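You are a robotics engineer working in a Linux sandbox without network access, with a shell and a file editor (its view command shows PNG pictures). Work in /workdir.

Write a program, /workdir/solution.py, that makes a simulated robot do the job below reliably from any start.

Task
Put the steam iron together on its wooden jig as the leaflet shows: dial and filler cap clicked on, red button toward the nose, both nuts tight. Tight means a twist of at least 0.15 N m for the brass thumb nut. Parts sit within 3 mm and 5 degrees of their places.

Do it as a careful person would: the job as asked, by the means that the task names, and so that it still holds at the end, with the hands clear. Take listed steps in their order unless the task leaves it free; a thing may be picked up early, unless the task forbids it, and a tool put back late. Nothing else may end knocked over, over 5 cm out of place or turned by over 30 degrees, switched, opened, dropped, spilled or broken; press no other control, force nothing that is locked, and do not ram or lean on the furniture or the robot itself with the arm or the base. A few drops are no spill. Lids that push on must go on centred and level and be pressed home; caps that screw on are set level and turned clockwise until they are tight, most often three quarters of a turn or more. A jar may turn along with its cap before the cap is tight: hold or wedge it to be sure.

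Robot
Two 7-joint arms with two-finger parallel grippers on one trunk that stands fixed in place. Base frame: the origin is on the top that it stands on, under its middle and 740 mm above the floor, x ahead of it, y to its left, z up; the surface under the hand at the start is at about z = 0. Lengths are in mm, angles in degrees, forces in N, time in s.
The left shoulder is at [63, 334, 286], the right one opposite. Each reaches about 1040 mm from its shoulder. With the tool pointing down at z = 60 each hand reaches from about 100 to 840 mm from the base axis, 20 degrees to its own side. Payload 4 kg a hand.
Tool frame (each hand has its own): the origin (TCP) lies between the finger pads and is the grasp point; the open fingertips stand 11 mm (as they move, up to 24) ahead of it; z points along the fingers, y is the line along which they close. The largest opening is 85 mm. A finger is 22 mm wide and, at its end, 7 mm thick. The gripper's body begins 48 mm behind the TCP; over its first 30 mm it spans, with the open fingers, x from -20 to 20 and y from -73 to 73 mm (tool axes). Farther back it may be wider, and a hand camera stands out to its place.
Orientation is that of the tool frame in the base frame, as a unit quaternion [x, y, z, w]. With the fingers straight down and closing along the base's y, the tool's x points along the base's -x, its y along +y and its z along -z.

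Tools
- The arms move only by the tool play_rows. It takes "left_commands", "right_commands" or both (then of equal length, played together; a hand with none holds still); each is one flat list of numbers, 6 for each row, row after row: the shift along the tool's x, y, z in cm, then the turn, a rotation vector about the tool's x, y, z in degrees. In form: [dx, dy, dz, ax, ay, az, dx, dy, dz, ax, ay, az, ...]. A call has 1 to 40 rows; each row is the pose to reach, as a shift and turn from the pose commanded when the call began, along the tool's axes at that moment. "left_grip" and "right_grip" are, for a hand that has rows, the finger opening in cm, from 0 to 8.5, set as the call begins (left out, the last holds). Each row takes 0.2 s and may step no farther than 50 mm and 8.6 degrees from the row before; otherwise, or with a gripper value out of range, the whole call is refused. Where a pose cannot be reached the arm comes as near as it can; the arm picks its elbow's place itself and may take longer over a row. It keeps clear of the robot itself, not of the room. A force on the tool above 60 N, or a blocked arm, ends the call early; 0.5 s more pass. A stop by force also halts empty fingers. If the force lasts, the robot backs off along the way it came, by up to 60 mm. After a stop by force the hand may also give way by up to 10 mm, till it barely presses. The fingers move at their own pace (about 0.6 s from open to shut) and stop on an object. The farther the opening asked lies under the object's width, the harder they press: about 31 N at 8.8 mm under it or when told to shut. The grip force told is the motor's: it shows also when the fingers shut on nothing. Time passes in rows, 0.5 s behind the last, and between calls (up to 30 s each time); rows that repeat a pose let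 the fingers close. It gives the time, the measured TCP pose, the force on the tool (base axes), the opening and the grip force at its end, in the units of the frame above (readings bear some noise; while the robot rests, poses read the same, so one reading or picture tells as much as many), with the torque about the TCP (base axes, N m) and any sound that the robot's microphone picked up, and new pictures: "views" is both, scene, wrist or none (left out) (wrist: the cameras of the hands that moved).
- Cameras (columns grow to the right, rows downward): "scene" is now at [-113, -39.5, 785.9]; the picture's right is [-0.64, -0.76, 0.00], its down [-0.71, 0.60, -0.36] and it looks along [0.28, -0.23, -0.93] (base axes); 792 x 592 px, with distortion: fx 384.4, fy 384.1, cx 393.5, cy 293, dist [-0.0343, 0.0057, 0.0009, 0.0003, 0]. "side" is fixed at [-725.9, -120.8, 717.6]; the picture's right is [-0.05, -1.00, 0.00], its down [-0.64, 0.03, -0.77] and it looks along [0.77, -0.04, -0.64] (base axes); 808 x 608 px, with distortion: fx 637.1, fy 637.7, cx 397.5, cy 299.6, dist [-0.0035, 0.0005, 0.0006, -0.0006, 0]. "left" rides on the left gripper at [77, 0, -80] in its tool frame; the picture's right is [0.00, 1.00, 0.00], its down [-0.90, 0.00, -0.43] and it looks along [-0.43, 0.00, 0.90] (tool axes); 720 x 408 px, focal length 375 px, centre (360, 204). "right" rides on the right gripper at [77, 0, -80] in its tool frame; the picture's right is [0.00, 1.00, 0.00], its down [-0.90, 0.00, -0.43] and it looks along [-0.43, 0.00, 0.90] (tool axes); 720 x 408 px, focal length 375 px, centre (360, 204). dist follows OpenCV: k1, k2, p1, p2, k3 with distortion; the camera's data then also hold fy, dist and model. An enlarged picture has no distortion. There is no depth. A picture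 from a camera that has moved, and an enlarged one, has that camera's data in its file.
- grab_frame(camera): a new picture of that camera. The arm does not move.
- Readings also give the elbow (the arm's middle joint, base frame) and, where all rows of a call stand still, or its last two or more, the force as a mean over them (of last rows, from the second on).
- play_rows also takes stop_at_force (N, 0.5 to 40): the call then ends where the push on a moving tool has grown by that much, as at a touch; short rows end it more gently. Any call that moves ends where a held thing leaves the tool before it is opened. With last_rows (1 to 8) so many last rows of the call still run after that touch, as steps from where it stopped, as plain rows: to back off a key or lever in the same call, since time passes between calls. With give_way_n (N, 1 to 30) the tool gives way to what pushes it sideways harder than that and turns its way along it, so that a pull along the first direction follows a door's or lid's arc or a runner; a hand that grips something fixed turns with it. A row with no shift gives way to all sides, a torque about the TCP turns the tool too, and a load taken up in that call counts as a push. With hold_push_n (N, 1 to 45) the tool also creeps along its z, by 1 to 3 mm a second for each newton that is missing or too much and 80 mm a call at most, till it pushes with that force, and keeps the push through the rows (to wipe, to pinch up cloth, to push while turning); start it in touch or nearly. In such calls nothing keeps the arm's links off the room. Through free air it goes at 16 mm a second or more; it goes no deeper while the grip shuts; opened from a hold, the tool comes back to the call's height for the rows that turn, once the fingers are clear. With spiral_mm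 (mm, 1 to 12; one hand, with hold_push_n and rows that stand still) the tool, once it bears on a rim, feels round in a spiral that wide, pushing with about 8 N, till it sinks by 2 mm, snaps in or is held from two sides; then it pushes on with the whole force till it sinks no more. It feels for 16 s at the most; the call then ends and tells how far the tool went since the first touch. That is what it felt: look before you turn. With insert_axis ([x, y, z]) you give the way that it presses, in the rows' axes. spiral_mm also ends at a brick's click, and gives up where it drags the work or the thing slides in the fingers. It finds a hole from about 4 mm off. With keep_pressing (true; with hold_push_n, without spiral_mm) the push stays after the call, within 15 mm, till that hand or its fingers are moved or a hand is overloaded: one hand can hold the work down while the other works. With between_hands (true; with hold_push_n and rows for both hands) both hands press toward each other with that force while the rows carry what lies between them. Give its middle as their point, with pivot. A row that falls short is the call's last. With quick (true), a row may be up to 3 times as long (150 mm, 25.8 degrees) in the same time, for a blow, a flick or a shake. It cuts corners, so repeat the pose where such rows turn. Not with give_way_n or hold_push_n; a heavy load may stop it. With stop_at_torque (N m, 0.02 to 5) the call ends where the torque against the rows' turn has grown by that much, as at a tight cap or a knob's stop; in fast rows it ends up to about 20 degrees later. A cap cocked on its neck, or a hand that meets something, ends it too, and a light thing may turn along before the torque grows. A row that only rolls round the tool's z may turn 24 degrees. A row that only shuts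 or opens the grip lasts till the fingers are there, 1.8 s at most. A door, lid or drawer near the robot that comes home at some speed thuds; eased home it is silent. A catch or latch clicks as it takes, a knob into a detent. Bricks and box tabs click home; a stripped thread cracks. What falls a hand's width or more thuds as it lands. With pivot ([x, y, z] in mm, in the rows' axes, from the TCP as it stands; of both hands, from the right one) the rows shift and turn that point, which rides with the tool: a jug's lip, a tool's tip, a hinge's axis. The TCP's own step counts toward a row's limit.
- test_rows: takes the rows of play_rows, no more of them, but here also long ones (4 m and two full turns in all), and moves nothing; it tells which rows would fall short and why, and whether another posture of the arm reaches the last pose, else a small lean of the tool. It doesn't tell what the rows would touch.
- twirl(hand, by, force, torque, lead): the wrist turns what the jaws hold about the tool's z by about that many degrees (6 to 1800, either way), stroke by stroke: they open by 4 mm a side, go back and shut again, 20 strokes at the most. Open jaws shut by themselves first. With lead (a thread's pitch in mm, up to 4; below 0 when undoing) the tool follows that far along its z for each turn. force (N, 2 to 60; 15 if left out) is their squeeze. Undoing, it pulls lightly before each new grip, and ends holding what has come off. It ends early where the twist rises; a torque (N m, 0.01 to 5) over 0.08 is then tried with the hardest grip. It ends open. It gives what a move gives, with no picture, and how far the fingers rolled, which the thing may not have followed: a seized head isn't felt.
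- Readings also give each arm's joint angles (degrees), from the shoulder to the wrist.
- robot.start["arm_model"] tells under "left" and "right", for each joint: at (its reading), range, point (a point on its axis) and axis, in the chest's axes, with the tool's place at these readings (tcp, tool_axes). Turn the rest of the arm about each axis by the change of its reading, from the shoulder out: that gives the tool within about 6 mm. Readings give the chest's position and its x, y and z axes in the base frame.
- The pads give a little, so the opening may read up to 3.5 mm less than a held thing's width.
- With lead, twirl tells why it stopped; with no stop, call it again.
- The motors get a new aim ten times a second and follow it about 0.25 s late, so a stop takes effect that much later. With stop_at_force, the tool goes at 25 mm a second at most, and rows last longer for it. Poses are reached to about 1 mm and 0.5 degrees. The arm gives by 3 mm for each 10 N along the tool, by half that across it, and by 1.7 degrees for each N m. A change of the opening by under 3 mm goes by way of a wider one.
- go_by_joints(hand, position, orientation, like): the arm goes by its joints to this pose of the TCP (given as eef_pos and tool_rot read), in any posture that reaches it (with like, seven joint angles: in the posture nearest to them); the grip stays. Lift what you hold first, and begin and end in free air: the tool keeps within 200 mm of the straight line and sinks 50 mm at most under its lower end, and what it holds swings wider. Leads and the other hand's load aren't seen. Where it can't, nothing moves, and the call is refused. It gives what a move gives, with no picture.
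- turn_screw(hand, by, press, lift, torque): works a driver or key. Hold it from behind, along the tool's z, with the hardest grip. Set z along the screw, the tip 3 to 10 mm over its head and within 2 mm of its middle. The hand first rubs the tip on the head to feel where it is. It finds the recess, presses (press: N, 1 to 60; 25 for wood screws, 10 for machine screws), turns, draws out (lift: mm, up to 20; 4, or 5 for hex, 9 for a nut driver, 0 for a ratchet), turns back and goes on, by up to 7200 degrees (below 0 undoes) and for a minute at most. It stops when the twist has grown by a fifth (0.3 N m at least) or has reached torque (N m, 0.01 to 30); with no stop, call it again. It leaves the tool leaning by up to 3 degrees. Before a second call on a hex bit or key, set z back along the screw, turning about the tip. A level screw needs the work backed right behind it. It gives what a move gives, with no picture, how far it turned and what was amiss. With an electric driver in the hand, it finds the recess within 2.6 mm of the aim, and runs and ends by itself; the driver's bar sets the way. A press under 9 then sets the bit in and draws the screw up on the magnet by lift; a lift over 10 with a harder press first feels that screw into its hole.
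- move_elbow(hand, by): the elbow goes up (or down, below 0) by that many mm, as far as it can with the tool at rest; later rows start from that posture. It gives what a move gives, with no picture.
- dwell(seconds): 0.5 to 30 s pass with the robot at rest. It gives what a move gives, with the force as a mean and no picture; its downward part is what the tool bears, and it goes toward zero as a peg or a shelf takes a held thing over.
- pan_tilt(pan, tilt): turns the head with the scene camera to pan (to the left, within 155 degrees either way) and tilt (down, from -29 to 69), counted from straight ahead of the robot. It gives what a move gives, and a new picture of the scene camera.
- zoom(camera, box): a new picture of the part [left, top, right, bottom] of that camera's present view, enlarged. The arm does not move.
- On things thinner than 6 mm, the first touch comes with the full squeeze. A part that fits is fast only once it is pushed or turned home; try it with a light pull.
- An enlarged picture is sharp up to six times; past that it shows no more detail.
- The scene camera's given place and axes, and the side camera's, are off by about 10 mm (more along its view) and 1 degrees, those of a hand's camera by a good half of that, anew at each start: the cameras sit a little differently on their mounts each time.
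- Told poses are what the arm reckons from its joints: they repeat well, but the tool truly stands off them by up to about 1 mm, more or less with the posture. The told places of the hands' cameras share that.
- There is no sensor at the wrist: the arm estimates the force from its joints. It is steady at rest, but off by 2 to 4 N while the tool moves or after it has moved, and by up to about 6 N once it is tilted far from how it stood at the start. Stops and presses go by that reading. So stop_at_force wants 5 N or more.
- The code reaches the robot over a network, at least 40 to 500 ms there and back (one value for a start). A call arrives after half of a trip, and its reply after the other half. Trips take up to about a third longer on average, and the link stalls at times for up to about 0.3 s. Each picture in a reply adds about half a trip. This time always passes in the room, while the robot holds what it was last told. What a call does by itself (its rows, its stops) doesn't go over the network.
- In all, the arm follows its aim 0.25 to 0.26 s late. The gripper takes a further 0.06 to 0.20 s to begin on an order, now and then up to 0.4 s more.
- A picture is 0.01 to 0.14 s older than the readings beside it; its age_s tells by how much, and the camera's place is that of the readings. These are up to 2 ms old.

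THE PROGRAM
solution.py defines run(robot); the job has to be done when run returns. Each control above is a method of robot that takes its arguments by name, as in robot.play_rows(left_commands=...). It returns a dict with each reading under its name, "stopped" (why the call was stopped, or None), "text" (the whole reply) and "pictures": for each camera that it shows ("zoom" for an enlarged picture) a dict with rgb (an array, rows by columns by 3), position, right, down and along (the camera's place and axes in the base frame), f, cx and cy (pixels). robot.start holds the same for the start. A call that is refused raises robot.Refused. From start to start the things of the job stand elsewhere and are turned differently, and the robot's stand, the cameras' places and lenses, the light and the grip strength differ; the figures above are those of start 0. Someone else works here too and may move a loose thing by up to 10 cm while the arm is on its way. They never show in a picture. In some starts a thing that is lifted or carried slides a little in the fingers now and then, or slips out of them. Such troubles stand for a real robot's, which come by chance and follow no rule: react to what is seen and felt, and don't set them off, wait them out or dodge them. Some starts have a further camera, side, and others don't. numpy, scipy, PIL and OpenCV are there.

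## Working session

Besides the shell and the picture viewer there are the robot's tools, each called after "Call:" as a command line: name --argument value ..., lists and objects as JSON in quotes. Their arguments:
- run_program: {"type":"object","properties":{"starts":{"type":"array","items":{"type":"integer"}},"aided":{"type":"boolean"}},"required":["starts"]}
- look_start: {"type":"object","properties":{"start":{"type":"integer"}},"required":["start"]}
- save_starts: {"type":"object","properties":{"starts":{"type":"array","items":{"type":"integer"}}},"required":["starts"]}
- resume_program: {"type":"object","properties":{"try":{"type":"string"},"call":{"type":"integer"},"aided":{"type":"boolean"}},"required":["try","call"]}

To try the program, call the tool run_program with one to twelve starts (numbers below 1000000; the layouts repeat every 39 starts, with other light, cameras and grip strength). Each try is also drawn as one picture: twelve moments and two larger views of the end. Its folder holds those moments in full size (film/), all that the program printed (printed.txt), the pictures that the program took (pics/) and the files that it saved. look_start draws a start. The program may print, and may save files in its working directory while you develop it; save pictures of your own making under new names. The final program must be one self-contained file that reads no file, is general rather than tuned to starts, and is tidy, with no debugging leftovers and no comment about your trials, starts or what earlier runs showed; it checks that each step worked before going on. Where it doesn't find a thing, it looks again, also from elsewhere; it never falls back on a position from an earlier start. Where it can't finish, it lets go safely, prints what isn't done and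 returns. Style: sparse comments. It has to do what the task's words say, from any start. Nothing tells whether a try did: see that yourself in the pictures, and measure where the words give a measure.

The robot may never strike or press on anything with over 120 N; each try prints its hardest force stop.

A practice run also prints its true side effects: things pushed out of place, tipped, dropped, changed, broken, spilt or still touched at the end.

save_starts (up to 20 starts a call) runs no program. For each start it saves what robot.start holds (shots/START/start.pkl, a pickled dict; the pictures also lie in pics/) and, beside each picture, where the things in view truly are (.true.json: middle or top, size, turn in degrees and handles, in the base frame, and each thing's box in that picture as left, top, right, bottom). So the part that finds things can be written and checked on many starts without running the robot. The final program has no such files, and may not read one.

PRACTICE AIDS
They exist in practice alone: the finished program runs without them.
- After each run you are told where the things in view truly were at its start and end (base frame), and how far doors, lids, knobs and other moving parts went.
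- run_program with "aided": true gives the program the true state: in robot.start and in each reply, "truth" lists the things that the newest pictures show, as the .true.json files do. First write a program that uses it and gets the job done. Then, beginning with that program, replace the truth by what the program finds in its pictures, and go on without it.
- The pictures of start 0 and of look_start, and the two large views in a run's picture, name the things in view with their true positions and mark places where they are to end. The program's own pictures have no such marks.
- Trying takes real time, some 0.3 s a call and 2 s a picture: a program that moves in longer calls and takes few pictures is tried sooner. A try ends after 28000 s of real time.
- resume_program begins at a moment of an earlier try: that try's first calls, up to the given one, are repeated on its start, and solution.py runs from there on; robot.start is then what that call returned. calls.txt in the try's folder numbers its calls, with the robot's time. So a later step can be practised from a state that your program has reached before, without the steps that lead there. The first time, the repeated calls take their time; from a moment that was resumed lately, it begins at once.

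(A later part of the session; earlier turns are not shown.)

```bash
cd /workdir && cat src/i_job.py
```

```text
# ---------------------------------------------------------------- the job

# Heights over the seat: where a part is lined up, and then (height, pace) for each stage of its way down.
DESCENTS = {"plate": (14, [(0, 1.5)]), "shield": (26, [(10, 1.5)]), "tank": (118, [(100, 1), (8, 4), (0, 1.5)]),
            "handle": (90, [(72, 1), (8, 4), (0, 1.5)]), "dial": (18, [(1, 1)]), "cap": (16, [(2, 1)]),
            "nut": (38, [(21, 3), (7, 1)])}
CLICKING = ("dial", "cap")
PITCH, TWIST = 0.8, 0.3


class Job:
    def __init__(self, robot):
        self.rig = Rig(robot)
        self.bench = Bench(self.rig)
        self.hand, self.held, self.done = None, None, []

    # ---- the part in the hand; held.T is its pose from the hand's camera

    def in_tool(self):
        return self.rig.eye[self.hand] @ self.held.T

    def load(self):
        return load_balls(self.held.kind, self.in_tool())

    def gripping(self):
        return self.held is not None and self.rig.opening(self.hand) > GRIPS[self.held.kind].width - 8

    def check_hold(self, lying=False):
        """Measures where the part is in the fingers. Returns the sights, with the part masked."""
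        rig, held, shape = self.rig, self.held, SHAPES[self.held.kind]
        sights = [rig.look(self.hand)]
        if not self.gripping():
            raise Trouble(f"the {held.kind} has left the fingers")
        if held.kind in ROUND:
            around = HULLS[held.kind].points * 1.3
            sights.append(rig.magnify(sights[0], apply(sights[0].T @ held.T, np.r_[around, around - 35 * EZ])))
        camera, seen = MOUNT @ rig.lens[self.hand], held.T
        if lying:
            place, spread = lambda x: seen @ nudge(x), [3, 3, 0.15, 0.05, 0.05, 0.01 if held.kind in ROUND else 3]
            starts = [(x, y, 0, 0, 0, 0) for x in (0, -5, 5) for y in (0, -3, 3)]
        else:
            place, spread = lambda x: inv(camera) @ nudge(x) @ camera @ seen, [3, 0.1, 3, 0.05, 3, 0.05]
            starts = [(x, 0, z, 0, tilt, 0) for tilt in (0, -7, 7, -15, 15) for x in (0, -7, 7) for z in (0, 6)]
        best = (0.0, np.zeros(6))
        for start in starts:
            x, share, count, _ = fit([(sight, shape, place) for sight in sights], start, spread, (4, 2.5, 1.5, 1, 0.7))
            best = max(best, (share * (count > 20), x), key=lambda result: result[0])
            if best[0] > 0.85 * held.trust:
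                break
        log("  held", held.kind, round(best[0], 2), count, best[1], "start", starts.index(start)); truth(held.kind, sights[0].T @ place(best[1])); snap("held", sights[-1], [(shape, place(best[1]))], 2)  #dbg
        if best[0] < 0.5:
            raise Trouble(f"the {held.kind} does not sit in the fingers as it should")
        held.T, held.trust = place(best[1]), best[0] if lying else held.trust
        for sight in sights:
            sight.mask_shape(shape, held.T @ np.diag([1.02, 1.04, 1.02, 1]))
        return sights

    # ---- on the table

    def approach(self, planner):
        """Brings an open hand close over the part, which may have been moved meanwhile. Returns the plan that holds."""
        rig, bench, kind, looked = self.rig, self.bench, planner.kind, False
        for _ in range(10):
            bench.search(kind)
            plan = planner.best()
            hand, thing = plan.hand, plan.thing
            log("plan", kind, plan.purpose, hand, round(plan.cost, 1), plan.posture.round(), plan.shift)  #dbg
            if abs(rig.opening(hand) - plan.opening) > 3:
                rig.grip(hand, plan.opening)
            if not looked or np.abs(rig.joints(hand) - plan.posture).max() > 12:
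                bench.travel(hand, plan.posture)
                self.hand, thing.trust, looked = hand, 0.2, True
                rig.rest()
                bench.note(rig.look(hand))
                continue
            goal = thing.T @ plan.grip
            rig.go(hand, shifted(goal, planner.sizes.retreat * way_out(goal)))
            rig.go(hand, shifted(goal, (115 if kind == "plate" else 50) * way_out(goal)), stop_at_force=12)
            sight = rig.look(hand)
            T, share = sight.close_up(kind, thing.T)
            log("  close look", (inv(thing.T) @ T)[:2, 3], round(share, 2)); truth(kind, T); snap("close", sight, [(SHAPES[kind], inv(sight.T) @ T)], 2)  #dbg
            if share > 0.55:
                thing.T = T
                return plan
            bench.loose.remove(thing)
            rig.go(hand, shifted(goal, planner.sizes.retreat * way_out(goal)))
            bench.note(rig.look(hand))
        raise Trouble(f"the {kind} could not be approached")

    def grasp(self, plan):
        rig, hand, thing = self.rig, plan.hand, plan.thing
        goal = thing.T @ plan.grip
        rig.go(hand, shifted(goal, (108 if thing.kind == "plate" else 32) * way_out(goal)), 1.2, stop_at_force=12)
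        thing.trust = 0.2
        if rig.advance(hand, goal, 4) > 3:
            raise Trouble(f"the fingers met something on their way to the {thing.kind}")
        rig.grip(hand, 0)
        rig.rest()
        width, slack = GRIPS[thing.kind].width, 22 if plan.purpose == "tow" else 4
        if abs(rig.opening(hand) - width) > slack:
            raise Trouble(f"the fingers did not shut on the {thing.kind} as they should")
        if plan.purpose != "tow":
            self.held = Thing(thing.kind, inv(rig.tool(hand) @ rig.eye[hand]) @ thing.T, 0.9)
            try:
                self.check_hold(lying=True)
            except Trouble:
                self.held = None
                raise
            self.bench.loose.remove(thing)
            rig.move(hand, raised(rig.tool(hand), 35), 8)
            rig.go(hand, shifted(goal, GRIPS[thing.kind].retreat * way_out(goal)), pace=15)
            self.check_hold()

    def tow(self, plan):
        rig, hand, thing = self.rig, plan.hand, plan.thing
        before = rig.tool(hand)
        rig.advance(hand, shifted(before, plan.shift + 1.5 * EZ), 5, 15)
        thing.T = shifted(thing.T, (rig.tool(hand) - before)[:3, 3] * [1, 1, 0])
        self.leave(plan.opening, GRIPS[thing.kind].retreat * way_out(before))
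        self.bench.note(rig.look(hand))

    def lay_down(self, planner):
        rig, hand, kind = self.rig, self.hand, self.held.kind
        place, posture = planner.resting_place(hand, self.in_tool())
        log("lay down", place[:2, 3], round(yaw_of(place)))  #dbg
        self.bench.travel(hand, posture, self.load())
        rig.rest()
        with suppress(Trouble):
            self.check_hold()
        goal = place @ inv(self.in_tool())
        rig.advance(hand, raised(goal, 30), 5, 12)
        rig.advance(hand, raised(goal, -1.5), 2)
        self.bench.loose.append(Thing(kind, place, 0.3))
        self.leave(GRIPS[kind].opening, GRIPS[kind].retreat * way_out(goal))

    def leave(self, opening, shift):
        self.rig.grip(self.hand, opening)
        self.held = None
        self.rig.go(self.hand, shifted(self.rig.tool(self.hand), shift), pace=15)

    # ---- on the jig

    def look_past(self):
        """Moves the part aside for a view of what it is to go onto."""
        rig, hand, kind = self.rig, self.hand, self.held.kind
        here = rig.tool(hand)
        across = self.bench.jig[:3, 1] * (25 + 1.4 * SHAPES[kind].points[:, 1].max())
        tools = np.array([shifted(here, across), shifted(here, -across)])
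        Q, ok = rig.arms[hand].reach(np.tile(rig.joints(hand), (2, 1)), tools)
        room = ok * self.bench.space(hand, now=True).room(Q, rig.opening(hand), self.load(), True)
        rig.go(hand, tools[room.argmax()] if room.max() > 8 else here, pace=15)
        self.bench.inspect(self.check_hold())
        rig.go(hand, here, pace=15)

    def line_up(self, name, offset, height):
        """Brings the part level and true over its seat. Returns the tool's pose that would seat it."""
        rig, hand = self.rig, self.hand
        for attempt in range(4):
            goal = raised(self.bench.seat(name) @ offset, height) @ inv(self.in_tool())
            distance, angle = apart(goal, rig.tool(hand))
            log("  line up", round(distance, 2), round(angle, 2))  #dbg
            if attempt and distance < 0.7 and angle < 0.5:
                break
            if distance > 30:
                rig.go(hand, raised(goal, (rig.tool(hand) - goal)[2, 3]), pace=12)
            rig.go(hand, goal, 0.7, pace=5, stop_at_force=12)
            sights = self.check_hold()
            if self.held.kind in ROUND:
                self.bench.inspect(sights)
        return raised(self.bench.seat(name) @ offset @ inv(self.in_tool()), 0)

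    def insert(self, name, offset):
        """Lowers the part stage by stage. If it hangs or tips, lifts it again and returns False."""
        rig, hand = self.rig, self.hand
        hover, stages = DESCENTS[self.held.kind]
        seated = self.line_up(name, offset, hover)
        for height, pace in stages:
            rig.advance(hand, raised(seated, height if height else -3), pace)
            part = inv(self.bench.seat(name)) @ self.check_hold()[0].T @ self.held.T
            log("  stage", height, part[:3, 3], round(lean_of(part), 2))  #dbg
            if part[2, 3] > height + 2.7 or lean_of(part) > (5 if self.held.kind in ROUND else 1.8):
                rig.move(hand, raised(seated, hover + 4), 4)
                self.check_hold()
                return False
        return True

    def install(self, planner):
        rig, bench, hand, name, kind = self.rig, self.bench, self.hand, planner.name, planner.kind
        turns = np.array([flat(0, 0, 0, yaw) for yaw in range(0, 360 if kind in ROUND else 1, 15)])
        cost, _, Q = planner.over_seat(hand, turns @ inv(self.in_tool()))
        k = (cost + np.abs(Q - rig.joints(hand)).max(axis=1) / 100).argmin()
        if np.isinf(cost[k]):
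            raise Trouble(f"the {kind} cannot be put on as it is held")
        bench.travel(hand, Q[k], self.load())
        over = rig.tool(hand)
        for x, y in ((0, 0), (0, 0), (1.2, 0), (-1.2, 0), (0, 1.2), (0, -1.2)):
            if kind not in ROUND and not x and not y:
                rig.go(hand, raised(rig.tool(hand), (over - rig.tool(hand))[2, 3]), pace=12)
                self.look_past()
            if self.insert(name, flat(x, y) @ turns[k]):
                break
        else:
            raise Trouble(f"the {kind} does not go onto its seat")
        if kind in CLICKING:
            rig.move(hand, raised(rig.tool(hand), -9), 0.6, stop_at_force=9)
        bench.mounted[name] = inv(bench.jig) @ raised(bench.seat(name), 6 * (kind == "nut"))
        self.leave(GRIPS[kind].width + 14, (over - rig.tool(hand))[2, 3] * EZ)
        self.verify(name, 9 if kind == "nut" else 2.7)

    def verify(self, name, high):
        """A part that does not sit where it belongs counts as loose again."""
        bench = self.bench
        share = bench.inspect([self.rig.look(self.hand)], name)
        T = bench.jig @ bench.mounted[name]
        off = inv(bench.seat(name)) @ T
        log("verify", name, round(share, 2), off[:3, 3], round(lean_of(off), 2), round(yaw_of(off), 2)); truth(kind_of(name), T)  #dbg
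        tilt = 5 if kind_of(name) in ROUND else 2
        if share < 0.5 or norm(off[:2, 3]) > 2.7 or off[2, 3] > high or lean_of(off) > tilt:
            del bench.mounted[name]
            if share >= 0.5:
                bench.loose.append(Thing(kind_of(name), T))
            raise Trouble(f"the {name} does not sit right")

    def mount(self, name):
        if name in self.bench.mounted:
            return
        planner = Planner(self.bench, name)
        for _ in range(8):
            plan = self.approach(planner)
            self.grasp(plan)
            if plan.purpose == "seat":
                return self.install(planner)
            self.tow(plan) if plan.purpose == "tow" else self.lay_down(planner)
        raise Trouble(f"the {name} could not be brought within reach")

    def stand_over(self, name, height, opening):
        """Brings a hand upright over a mounted part. Returns its pose with the fingertips `height` over the part's foot."""
        rig, bench = self.rig, self.bench
        rise, options = GRIPS[kind_of(name)].rise, []
        foot = (bench.jig @ bench.mounted[name])[:3, 3]
        tools = np.array([downward(foot + (height + fingertip(opening)) * EZ, yaw) for yaw in range(-180, 180, 15)])
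        for hand in bench.hands():
            cost, _, Q = bench.space(hand).postures(raised(tools, 4), rise * EZ, opening + 14)
            cost += np.abs(Q - rig.joints(hand)).max(axis=1) / 60 + np.abs(Q[:, 6]) / 200
            options.append((cost.min(), hand, cost.argmin(), Q))
        cost, hand, k, Q = min(options, key=lambda option: option[0])
        if np.isinf(cost):
            raise Trouble(f"no hand gets at the {name}")
        bench.travel(hand, Q[k])
        self.hand = hand
        rig.rest()
        bench.inspect([rig.look(hand)])
        return shifted(tools[k], (bench.jig @ bench.mounted[name])[:3, 3] - foot)

    def click(self, name):
        """Each part snaps as it takes and pops as it comes off; what has not snapped is pressed with shut fingers."""
        rig = self.rig
        names = CLICKING[:CLICKING.index(name) + 1]
        for pressed in names[::-1]:
            if rig.sounds.count("snap") - rig.sounds.count("pop") < len(names):
                top = self.stand_over(pressed, 16, 0)
                rig.grip(self.hand, 0)
                rig.go(self.hand, raised(top, 10), 1.0, stop_at_force=12)
                rig.move(self.hand, raised(top, -15), 1, stop_at_force=24)
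                rig.go(self.hand, raised(top, GRIPS[pressed].rise), pace=15)
        if rig.sounds.count("snap") - rig.sounds.count("pop") < len(names):
            raise Trouble(f"the {name} has not clicked on")

    def tighten(self, name):
        rig, bench, sizes = self.rig, self.bench, GRIPS["nut"]
        start = self.stand_over(name, 3.5, sizes.width)
        hand, travel = self.hand, (inv(bench.seat(name)) @ bench.jig @ bench.mounted[name])[2, 3]
        rig.grip(hand, sizes.width + 14)
        rig.go(hand, raised(start, 20), 1.0, pace=12)
        if rig.advance(hand, start, 3) > 3:
            raise Trouble(f"the fingers met something on their way to the {name}")
        rolled, stops = 0.0, 0
        while stops < 2 and rolled < 4300:
            reply = rig.call("twirl", hand=hand, by=720, force=15, torque=TWIST, lead=PITCH)
            rolled += reply["fingers rolled"]
            stops = stops + 1 if reply["stopped"] else 0
            log("  twirl", rolled, reply["stopped"], (rig.tool(hand) - start)[:3, 3]); truth("nut", start, True)  #dbg
            sunk = min(PITCH * rolled / 360, max(travel - 1.5, 0))
            rig.move(hand, raised(rig.tool(hand), (start - rig.tool(hand))[2, 3] - sunk))
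        self.leave(sizes.width + 14, sizes.rise * EZ)
        bench.mounted[name] = raised(bench.mounted[name], -min(PITCH * rolled / 360, travel))
        self.verify(name, 9)
        if stops < 2 or (inv(bench.seat(name)) @ bench.jig @ bench.mounted[name])[2, 3] > 2.7:
            raise Trouble(f"the {name} is not tight")

    # ---- the whole

    def step(self, name):
        self.mount(name)
        if name in CLICKING:
            self.click(name)
        if kind_of(name) == "nut":
            self.tighten(name)
        self.done.append(name)

    def recover(self):
        """Lays down what is held and draws the hand back."""
        rig, hand = self.rig, self.hand
        if hand is None:
            return
        if self.gripping():
            with suppress(Trouble):
                rig.move(hand, raised(rig.tool(hand), max(175 - (rig.tool(hand) @ self.in_tool())[2, 3], 0)), 6)
                name = next(name for name in SEATS if name not in self.bench.mounted)
                return self.lay_down(Planner(self.bench, name))
        if self.gripping():
            rig.advance(hand, raised(rig.tool(hand), -(rig.tool(hand) @ self.in_tool())[2, 3] - 5), 4)
        self.held = None
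        with suppress(Trouble):
            if rig.read(hand, "finger_force") > 5:
                rig.grip(hand, rig.opening(hand) + 16)
            tool = rig.tool(hand)
            rig.move(hand, shifted(tool, np.clip(230 - tool[2, 3], 0, 170) * way_out(tool)), 15)

    def persist(self, action, *arguments):
        for _ in range(5):
            try:
                return action(*arguments)
            except Trouble as trouble:
                print(f"Setback: {trouble}.")
                self.recover()
        raise Trouble("too many setbacks")

    def run(self):
        with suppress(Trouble):
            self.persist(self.bench.survey)
            for name in SEATS:
                self.persist(self.step, name)
        for hand in HANDS:
            with suppress(Trouble):
                self.bench.park(hand)
        left = [name for name in SEATS if name not in self.done]
        print("Not done: " + ", ".join(left) + "." if left else "The iron is put together.")


def run(robot):
    Job(robot).run()
```

```bash
cd /workdir && cat src/a_head.py src/b_mesh.py src/b_parts.py src/c_view.py
```

```text
"""Puts the steam iron together on its jig. Lengths in mm, angles in degrees, poses as 4x4 matrices."""
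import re
from collections import Counter, namedtuple
from contextlib import suppress
from dataclasses import dataclass
from itertools import chain, product

import cv2
import numpy as np
from numpy.linalg import inv, norm
from scipy.sparse.csgraph import dijkstra
from scipy.spatial import KDTree
from scipy.spatial.distance import cdist
from scipy.spatial.transform import Rotation

HANDS = ("left", "right")
EX, EY, EZ = np.eye(3)


class Trouble(Exception):
    """A step did not work out."""


def other_than(hand):
    return HANDS[1 - HANDS.index(hand)]


def pose(p=(0, 0, 0), turn=(0, 0, 0)):
    T = np.eye(4)
    T[:3, :3] = Rotation.from_rotvec(np.array(turn, float), degrees=True).as_matrix()
    T[:3, 3] = p
    return T


def nudge(x):
    return pose(x[:3], x[3:6])


def flat(x, y, z=0.0, yaw=0.0):
    return pose((x, y, z), (0, 0, yaw))


def downward(p, yaw, pitch=0.0, roll=0.0):
    """Fingers down, the camera toward yaw. Pitch raises the camera's side."""
    return pose(p, (0, 0, yaw)) @ np.diag([1.0, -1, -1, 1]) @ pose(turn=(0, pitch, 0)) @ pose(turn=(roll, 0, 0))


def raised(T, dz):
    return shifted(T, dz * EZ)


def shifted(T, by):
    T = T.copy()
    T[..., :3, 3] += by
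    return T


def apply(T, points):
    return np.asarray(points, float) @ T[:3, :3].T + T[:3, 3]


def turn_of(T):
    return Rotation.from_matrix(T[:3, :3]).as_rotvec(degrees=True)


def yaw_of(T):
    return np.degrees(np.arctan2(T[1, 0], T[0, 0]))


def lean_of(T):
    return np.degrees(np.arccos(np.clip(T[2, 2], -1, 1)))


def unit(v):
    return v / (norm(v, axis=-1, keepdims=True) + 1e-12)


def wrap(angle):
    return (angle + 180) % 360 - 180


def apart(A, B):
    """The distance and the angle between two poses."""
    return norm(A[:3, 3] - B[:3, 3]), norm(turn_of(inv(A) @ B))


def placed(T, balls):
    """Balls (x, y, z, radius) carried by one pose or by many."""
    centres = balls[:, :3] @ np.swapaxes(T[..., :3, :3], -1, -2) + T[..., None, :3, 3]
    return np.concatenate([centres, np.broadcast_to(balls[:, 3:], (*centres.shape[:-1], 1))], axis=-1)

# ---------------------------------------------------------------- shapes

def ring(xy, z):
    return np.c_[xy, np.full(len(xy), float(z))]


def circle(x, y, r, z, n=20):
    a = np.arange(n) * 2 * np.pi / n
    return ring(np.c_[x + r * np.cos(a), y + r * np.sin(a)], z)


def rect(x0, x1, half, z, cut=0.0):
    if cut:
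        return outline([x0, x0 + cut, x1 - cut, x1], [half - cut, half, half, half - cut], z)
    return outline([x0, x1], [half, half], z)


def outline(xs, halves, z):
    xs, halves = np.array(xs, float), np.array(halves, float)
    return ring(np.c_[np.r_[xs, xs[::-1]], np.r_[-halves, halves[::-1]]], z)


def lathe(x, y, profile, n=20):
    return [circle(x, y, r, z, n) for r, z in profile]


class Shape:
    """Convex solids (stacks of rings) and flat marks (ring, +1 if darker inside), sampled along their edges."""

    def __init__(self, solids, marks=(), spacing=3.0, counts=None):
        self.planes, edges = [], []
        for k, rings in enumerate(solids):
            V = np.array(rings)
            W = np.roll(V, -1, axis=1)
            side = unit(np.cross(W[:-1] - V[1:], W[1:] - V[:-1]))
            lid = np.tile(EZ, (1, V.shape[1], 1))
            face = np.concatenate([-lid, side, lid])
            for a, b, n1, n2 in ((V, W, face[:-1], face[1:]), (V[:-1], V[1:], side, np.roll(side, 1, axis=1))):
                e = np.concatenate([a, b, n1, n2], axis=2).reshape(-1, 12)
                edges.append(np.c_[e, np.full(len(e), k), np.zeros(len(e))])
            normals = np.r_[side.reshape(-1, 3), [-EZ, EZ]]
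            self.planes.append((normals, (normals @ V.reshape(-1, 3).T).max(axis=1)))
        for V, polarity in marks:
            up = np.tile(EZ, (len(V), 1))
            edges.append(np.c_[V, np.roll(V, -1, axis=0), up, up, np.full(len(V), -1), np.full(len(V), polarity)])
        e = np.concatenate(edges)
        span = e[:, 3:6] - e[:, :3]
        self.counts = np.maximum(1, np.round(norm(span, axis=1) / spacing)).astype(int) if counts is None else counts
        i = np.repeat(np.arange(len(e)), self.counts)
        along = (np.arange(len(i)) - (np.cumsum(self.counts) - self.counts)[i] + 0.5) / self.counts[i]
        self.points, self.tangents = e[i, :3] + span[i] * along[:, None], unit(span)[i]
        self.n1, self.n2, self.owner, self.polarity = e[i, 6:9], e[i, 9:12], e[i, 12], e[i, 13]
        self.sharp = ((self.n1 * self.n2).sum(axis=1) < 0.62) | (self.owner < 0)

    def hides(self, points, eye, owner=None):
        hidden = np.zeros(len(points), bool)
        for k, (normals, offsets) in enumerate(self.planes):
            a = points @ normals.T - offsets + 0.3
            b = normals @ eye - offsets + 0.3
            t = a / np.where(np.abs(a - b) < 1e-9, 1e-9, a - b)
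            enter = np.where(a > 0, np.where(b < 0, t, 2), 0).max(axis=1)
            leave = np.where((b > 0) & (a <= 0), t, 1).min(axis=1)
            hidden |= (enter < leave) & (True if owner is None else owner != k)
        return hidden

    def seen_from(self, eye):
        ray = unit(eye - self.points)
        a, b = (ray * self.n1).sum(axis=1), (ray * self.n2).sum(axis=1)
        i = np.flatnonzero((a * b < 0) | (self.sharp & (a > 0.1) & (b > 0.1)))
        return i[~self.hides(self.points[i], eye, self.owner[i])]


# The iron's frame: x toward the nose, z up from the sole's underside. Each part's own frame has its foot at z = 0.
STATIONS = np.array([0, 17, 37, 61, 90, 120, 147.5, 173, 195, 215, 232, 250]) / 250
BEAM = np.array([45.9, 50.9, 53.7, 55, 54.9, 52.9, 48.25, 40.7, 31.8, 22.1, 12.5, 1]) / 55
JIG_TOP, STUDS, STUD_TOP = 12.0, (-90.0, 35.0), 134.0
COARSE = [0, 3, 6, 11]


def boat(x0, x1, half, z, pick=slice(None)):
    return outline(x0 + STATIONS[pick] * (x1 - x0), BEAM[pick] * half, z)


def box(x0, x1, half, z0, z1):
    return [rect(x0, x1, half, z0), rect(x0, x1, half, z1)]


def leg(foot, head):
    x0, x1, half = head
    return [rect(*foot, 1.5, 2), rect(*head, 36.5, 2), rect(x0 + 2, x1 - 2, half - 2, 41, 2)]


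BOARD = [rect(-160, 140, 75, 0, 1), rect(-160, 140, 75, 10.8, 1), rect(-158.8, 138.8, 73.8, JIG_TOP, 0.5)]
PEGS = [lathe(x, side * y, [(5.9, JIG_TOP), (5.9, 15.5), (4.3, 18.2)], 12)
        for x, y in ((-132.1, 25), (-60.1, 62.3), (75.2, 37.3)) for side in (1, -1)]
SCREWS = [(circle(x, y, 3.9, 12.5, 10), 0) for x in (-148, 128) for y in (63, -63)]
RODS = [lathe(x, 0, [(2.45, 22), (2.45, STUD_TOP - 2), (1.45, STUD_TOP)], 12) for x in STUDS]
POSTS = [box(x - 2.5, x + 2.5, 2.5, 22, STUD_TOP) for x in STUDS]
SHAPES = {
    "jig": Shape([BOARD] + PEGS, [(boat(-125, 125, 55, 12.1), 1)] + SCREWS),
    "plate": Shape([[boat(-122.4, 122.4, 53.5, 0), boat(-125, 125, 55, 6)],
                    box(-105, 50, 20, 6, 18) + [rect(-103, 48, 18, 22)]] + RODS),
    "shield": Shape([[boat(-125, 125, 55, 0), boat(-125, 125, 55, 11.7), boat(-121.7, 120.8, 51.4, 18)]],
                    [(rect(-105.6, 50.6, 20.55, 18), 0)]),
    "tank": Shape([[boat(-113, 112, 29.4, 0), boat(-113, 112, 29.4, 22), boat(-110, 107.5, 26.05, 28)],
                   lathe(72, 0, [(7.5, 28), (7.5, 32.6), (4, 35)]), lathe(-28, 0, [(4, 28), (4, 35), (2.2, 37)])],
                  [(circle(x, 0, 3.15, 28), 1) for x in STUDS] + [(circle(72, 0, 3.4, 35.1), 1)], 2.5),
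    "handle": Shape([[rect(-78.4, 75.5, 9.9, 41, 2), rect(-81, 78, 14.9, 45.7, 5), rect(-81, 78, 14.9, 60.3, 5),
                      rect(-78.4, 75.5, 9.9, 65, 2)],
                     leg((-83.3, -41.2, 18.8), (-80.7, -47, 19.1)), leg((47.5, 81, 13.6), (50, 76, 14))],
                    [(circle(x, 0, 3.15, 65), 1) for x in (-62.5, 62.5)] + [(rect(25.5, 41.5, 7, 65.8), 0)], 2),
    "dial": Shape([lathe(0, 0, [(19.4, 0), (19.4, 7), (19, 13), (18.4, 15), (16.5, 16)], 36)],
                  [(circle(0, 0, 13, 16.1, 60), -1)], 1.5),
    "cap": Shape([lathe(0, 0, [(12, 0), (12, 14), (11.4, 15.4), (10, 16)], 48)], (), 1.5),
    "nut": Shape([lathe(0, 0, [(11.4, 0), (11.4, 12.5), (11.1, 13)], 48)], [(circle(0, 0, 2.85, 13, 30), 1)], 1.5),
    "leaflet": Shape([[rect(-210, 210, 2, 0) + [0, -94, 0], rect(-210, 210, 2, 265) + [0, 58, 0]]], (), 12),
}
HULLS = {
    "jig": Shape([box(-160, 140, 75, 0, 18)], (), 10),
    "plate": Shape([[boat(-125, 130, 57, z, COARSE) for z in (0, 6)], box(-105, 50, 20, 6, 22)] + POSTS, (), 20),
    "studs": Shape(POSTS, (), 20),
    "shield": Shape([[boat(-125, 130, 57, z, COARSE) for z in (0, 18)]], (), 20),
    "tank": Shape([[boat(-113, 117, 31, z, COARSE) for z in (0, 30)]], (), 20),
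    "handle": Shape([box(-83, 81, 19, 0, 66)], (), 20),
    "dial": Shape([lathe(0, 0, [(21, 0), (21, 16)], 8)], (), 20),
    "cap": Shape([lathe(0, 0, [(13, 0), (13, 16)], 8)], (), 20),
    "nut": Shape([lathe(0, 0, [(13, 0), (13, 13)], 8)], (), 20),
    "leaflet": Shape([[rect(-210, 210, 96, 0), rect(-210, 210, 3, 265) + [0, 58, 0]]], (), 20),
}
SEATS = {"plate": flat(0, 0, 0), "shield": flat(0, 0, 6), "tank": flat(0, 0, 24), "dial": flat(-28, 0, 52),
         "cap": flat(72, 0, 52), "handle": flat(-27.5, 0, 52), "nut 1": flat(STUDS[0], 0, 117),
         "nut 2": flat(STUDS[1], 0, 117)}
ROUND = ("dial", "cap", "nut")


def kind_of(name):
    return name.split()[0]


# ---------------------------------------------------------------- the robot's body

MOUNT = pose((77, 0, -80), (0, -25.5, 0)) @ pose(turn=(0, 0, 90))


def fingertip(opening):
    """How far the fingertips stand ahead of the TCP: they swing forward as they shut."""
    return np.sqrt(57.15 ** 2 - (opening / 2 - 5.15) ** 2) - 32.26


def fingers(opening):
    """The fingers as solids in the tool's frame, a little too large, to mask them in the hand's pictures."""
    tip, y = fingertip(opening), opening / 2
    solids = []
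    for side in (1, -1):
        solids.append([r + [0, side * (y + 7), 0] for r in box(-13.5, 13.5, 9.5, tip - 40, tip + 2.5)])
        solids.append([r + [0, side * (y + 14), 0] for r in box(-22, 22, 22, tip - 75, tip - 33)])
    return Shape(solids, (), 100)


def hand_balls(opening):
    """Rows of x, y, z, radius that fill the hand, in the tool's frame."""
    tip, y = fingertip(opening), opening / 2
    balls = [(0, 0, -z, 40) for z in (100, 130, 160)] + [(0, 0, -z, 47) for z in (200, 240, 275)]
    balls += [(85, 0, -100, 23), (55, 0, -115, 10), (55, 0, -155, 22)]
    for s in (1, -1):
        balls += [(x, s * (y + 4), tip - 4, 4) for x in (-7, 7)]
        balls += [(x, s * (y + 6.5), tip - z, 7) for x in (-4, 4) for z in (13, 23, 33)]
        balls += [(x, s * b, z, 12) for x in (-9, 9) for b, z in ((y + 18, tip - 47), (y / 2 + 38, -58), (55, -80))]
        balls += [(0, s * 18, -72, 25), (-42, s * 7, -96, 16), (-42, s * 7, -112, 16), (55, s * 32, -155, 22)]
    return np.array(balls, float)


def capsule(a, b, radius, n):
    return np.c_[np.linspace(a, b, n), np.full(n, radius)]


MAST = np.r_[capsule((0, 0, 5), (0, 0, 45), 52, 3), capsule((-105, 11, 105), (54, 11, 105), 16, 11),
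             capsule((-105, -11, 105), (54, -11, 105), 16, 11), [(-85, 0, 110, 40)],
             capsule((-5, 0, 130), (-157, 0, 720), 26, 24), [(-120, 0, 770, 85)]]

# ---------------------------------------------------------------- fitting shapes to pictures

class View:
    """A picture with its camera's pose; `covers` lists (shape, pose from the camera) that hide what lies behind."""

    def __init__(self, picture):
        self.f, self.centre = picture["f"], np.array([picture["cx"], picture["cy"]]) - 0.5
        self.T = np.eye(4)
        axes = np.stack([picture[k] for k in ("right", "down", "along")], axis=1)
        self.T[:3, :3] = Rotation.from_matrix(axes).as_matrix()
        self.T[:3, 3] = picture["position"]
        self.rgb = np.ascontiguousarray(picture["rgb"])
        if picture.get("dist") is not None:
            cx, cy = self.centre
            lens = np.array([[self.f, 0, cx], [0, picture.get("fy", self.f), cy], [0, 0, 1]])
            plain = np.array([[self.f, 0, cx], [0, self.f, cy], [0, 0, 1]])
            self.rgb = cv2.undistort(self.rgb, lens, np.array(picture["dist"], float), None, plain)
        self.size = np.array(self.rgb.shape[1::-1])
        self.soft = cv2.GaussianBlur(self.rgb.astype(np.float32), (0, 0), 0.9)
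        self.covers = []

    def pixels(self, points):
        return self.f * points[..., :2] / np.maximum(points[..., 2:], 1.0) + self.centre

    def project(self, points):
        return self.pixels(apply(inv(self.T), points))

    def on_plane(self, uv, z):
        uv = np.atleast_2d(uv)
        rays = np.c_[(uv - self.centre) / self.f, np.ones(len(uv))] @ self.T[:3, :3].T
        return self.T[:3, 3] + rays * (z - self.T[2, 3]) / np.minimum(rays[:, 2:], -1e-3)

    def colours(self, uv):
        uv = uv.astype(np.float32)
        return cv2.remap(self.soft, uv[..., 0], uv[..., 1], cv2.INTER_LINEAR, borderMode=cv2.BORDER_REPLICATE)

    def in_sight(self, points, own=None):
        uv = self.pixels(points)
        ok = (points[:, 2] > 20) & ((uv > 4) & (uv < self.size - 4)).all(axis=1)
        for shape, T in self.covers:
            if shape is not own:
                i, back = np.flatnonzero(ok), inv(T)
                ok[i[shape.hides(apply(back, points[i]), back[:3, 3])]] = False
        return ok

    def edges(self, shape, T, reach):
        """For the shape at T (from the camera): sample numbers, their normals in the picture, edges found, weights."""
        i = shape.seen_from(inv(T)[:3, 3])
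        i = i[self.in_sight(apply(T, shape.points[i]), shape)]
        if not len(i):
            return i, np.zeros((0, 2)), np.zeros((0, 2)), np.zeros(0)
        uv = self.pixels(apply(T, shape.points[i]))
        along = unit(self.pixels(apply(T, shape.points[i] + 0.1 * shape.tangents[i])) - uv)
        normal = np.c_[-along[:, 1], along[:, 0]]
        s = np.arange(-int(reach) - 2, int(reach) + 3)
        line = uv[:, None] + s[:, None] * normal[:, None]
        profile = sum(self.colours(line + k * along[:, None]) for k in (-1.5, 0, 1.5)) / 3
        slope = (profile[:, 2:] - profile[:, :-2]) / 2
        g = norm(slope, axis=2) * (slope.sum(axis=2) * shape.polarity[i, None] >= 0)
        before, peak, after = g[:, :-2], g[:, 1:-1], g[:, 2:]
        strength = np.where((peak >= before) & (peak > after) & (peak > 2), peak / (peak + 12), 0)
        j = (strength * np.exp(-0.7 * (s[2:-2] / reach) ** 2)).argmax(axis=1)
        a, b, c, weight = (m[np.arange(len(j)), j] for m in (before, peak, after, strength))
        shift = s[2:-2][j] + np.clip(0.5 * (a - c) / np.minimum(a - 2 * b + c, -1e-6), -0.5, 0.5)
        return i, normal, uv + shift[:, None] * normal, weight


def fit(terms, x, spread, reaches):
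    """Moves x so that each (view, shape, x -> pose from the camera) lies on its edges. Reaches are in mm.

    Returns x, the share of samples that met an edge, their number, and the standard errors of x."""
    x, spread = np.array(x, float), np.array(spread, float)
    first, steps = x.copy(), np.eye(len(x)) * 1e-3
    for reach in reaches:
        found = []
        for view, shape, place in terms:
            T = place(x)
            scale = view.f / max(np.median(apply(T, shape.points[::10])[:, 2]), 50)
            pixels = np.clip(reach * scale, 2, 45)
            found.append((*view.edges(shape, T, pixels), pixels))
        weight = np.concatenate([f[3] for f in found])
        limit = np.concatenate([np.full(len(f[0]), f[4]) for f in found])

        def misses(x):
            return np.concatenate([((view.pixels(apply(place(x), shape.points[i])) - uv) * normal).sum(axis=1)
                                   for (view, shape, place), (i, normal, uv, _, _) in zip(terms, found)])

        r = misses(x)
        J = np.stack([(misses(x + d) - r) / 1e-3 for d in steps], axis=1)
        move = np.zeros(len(x))
        for width in (1.2, 0.9, 0.7, 0.6, 0.6):
            w = weight * np.maximum(0, 1 - ((r + J @ move) / (width * limit)) ** 2) ** 2
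            H = J.T @ (J * w[:, None]) + np.diag(spread ** -2)
            move = -np.linalg.solve(H, J.T @ (w * r) + (x - first) / spread ** 2)
        x = x + move
    met = (np.abs(r + J @ move) < np.maximum(1.2, 0.5 * limit)) & (weight > 0.2)
    return x, met.sum() / max(len(met), 1), len(met), np.sqrt(np.diag(inv(H)))
```

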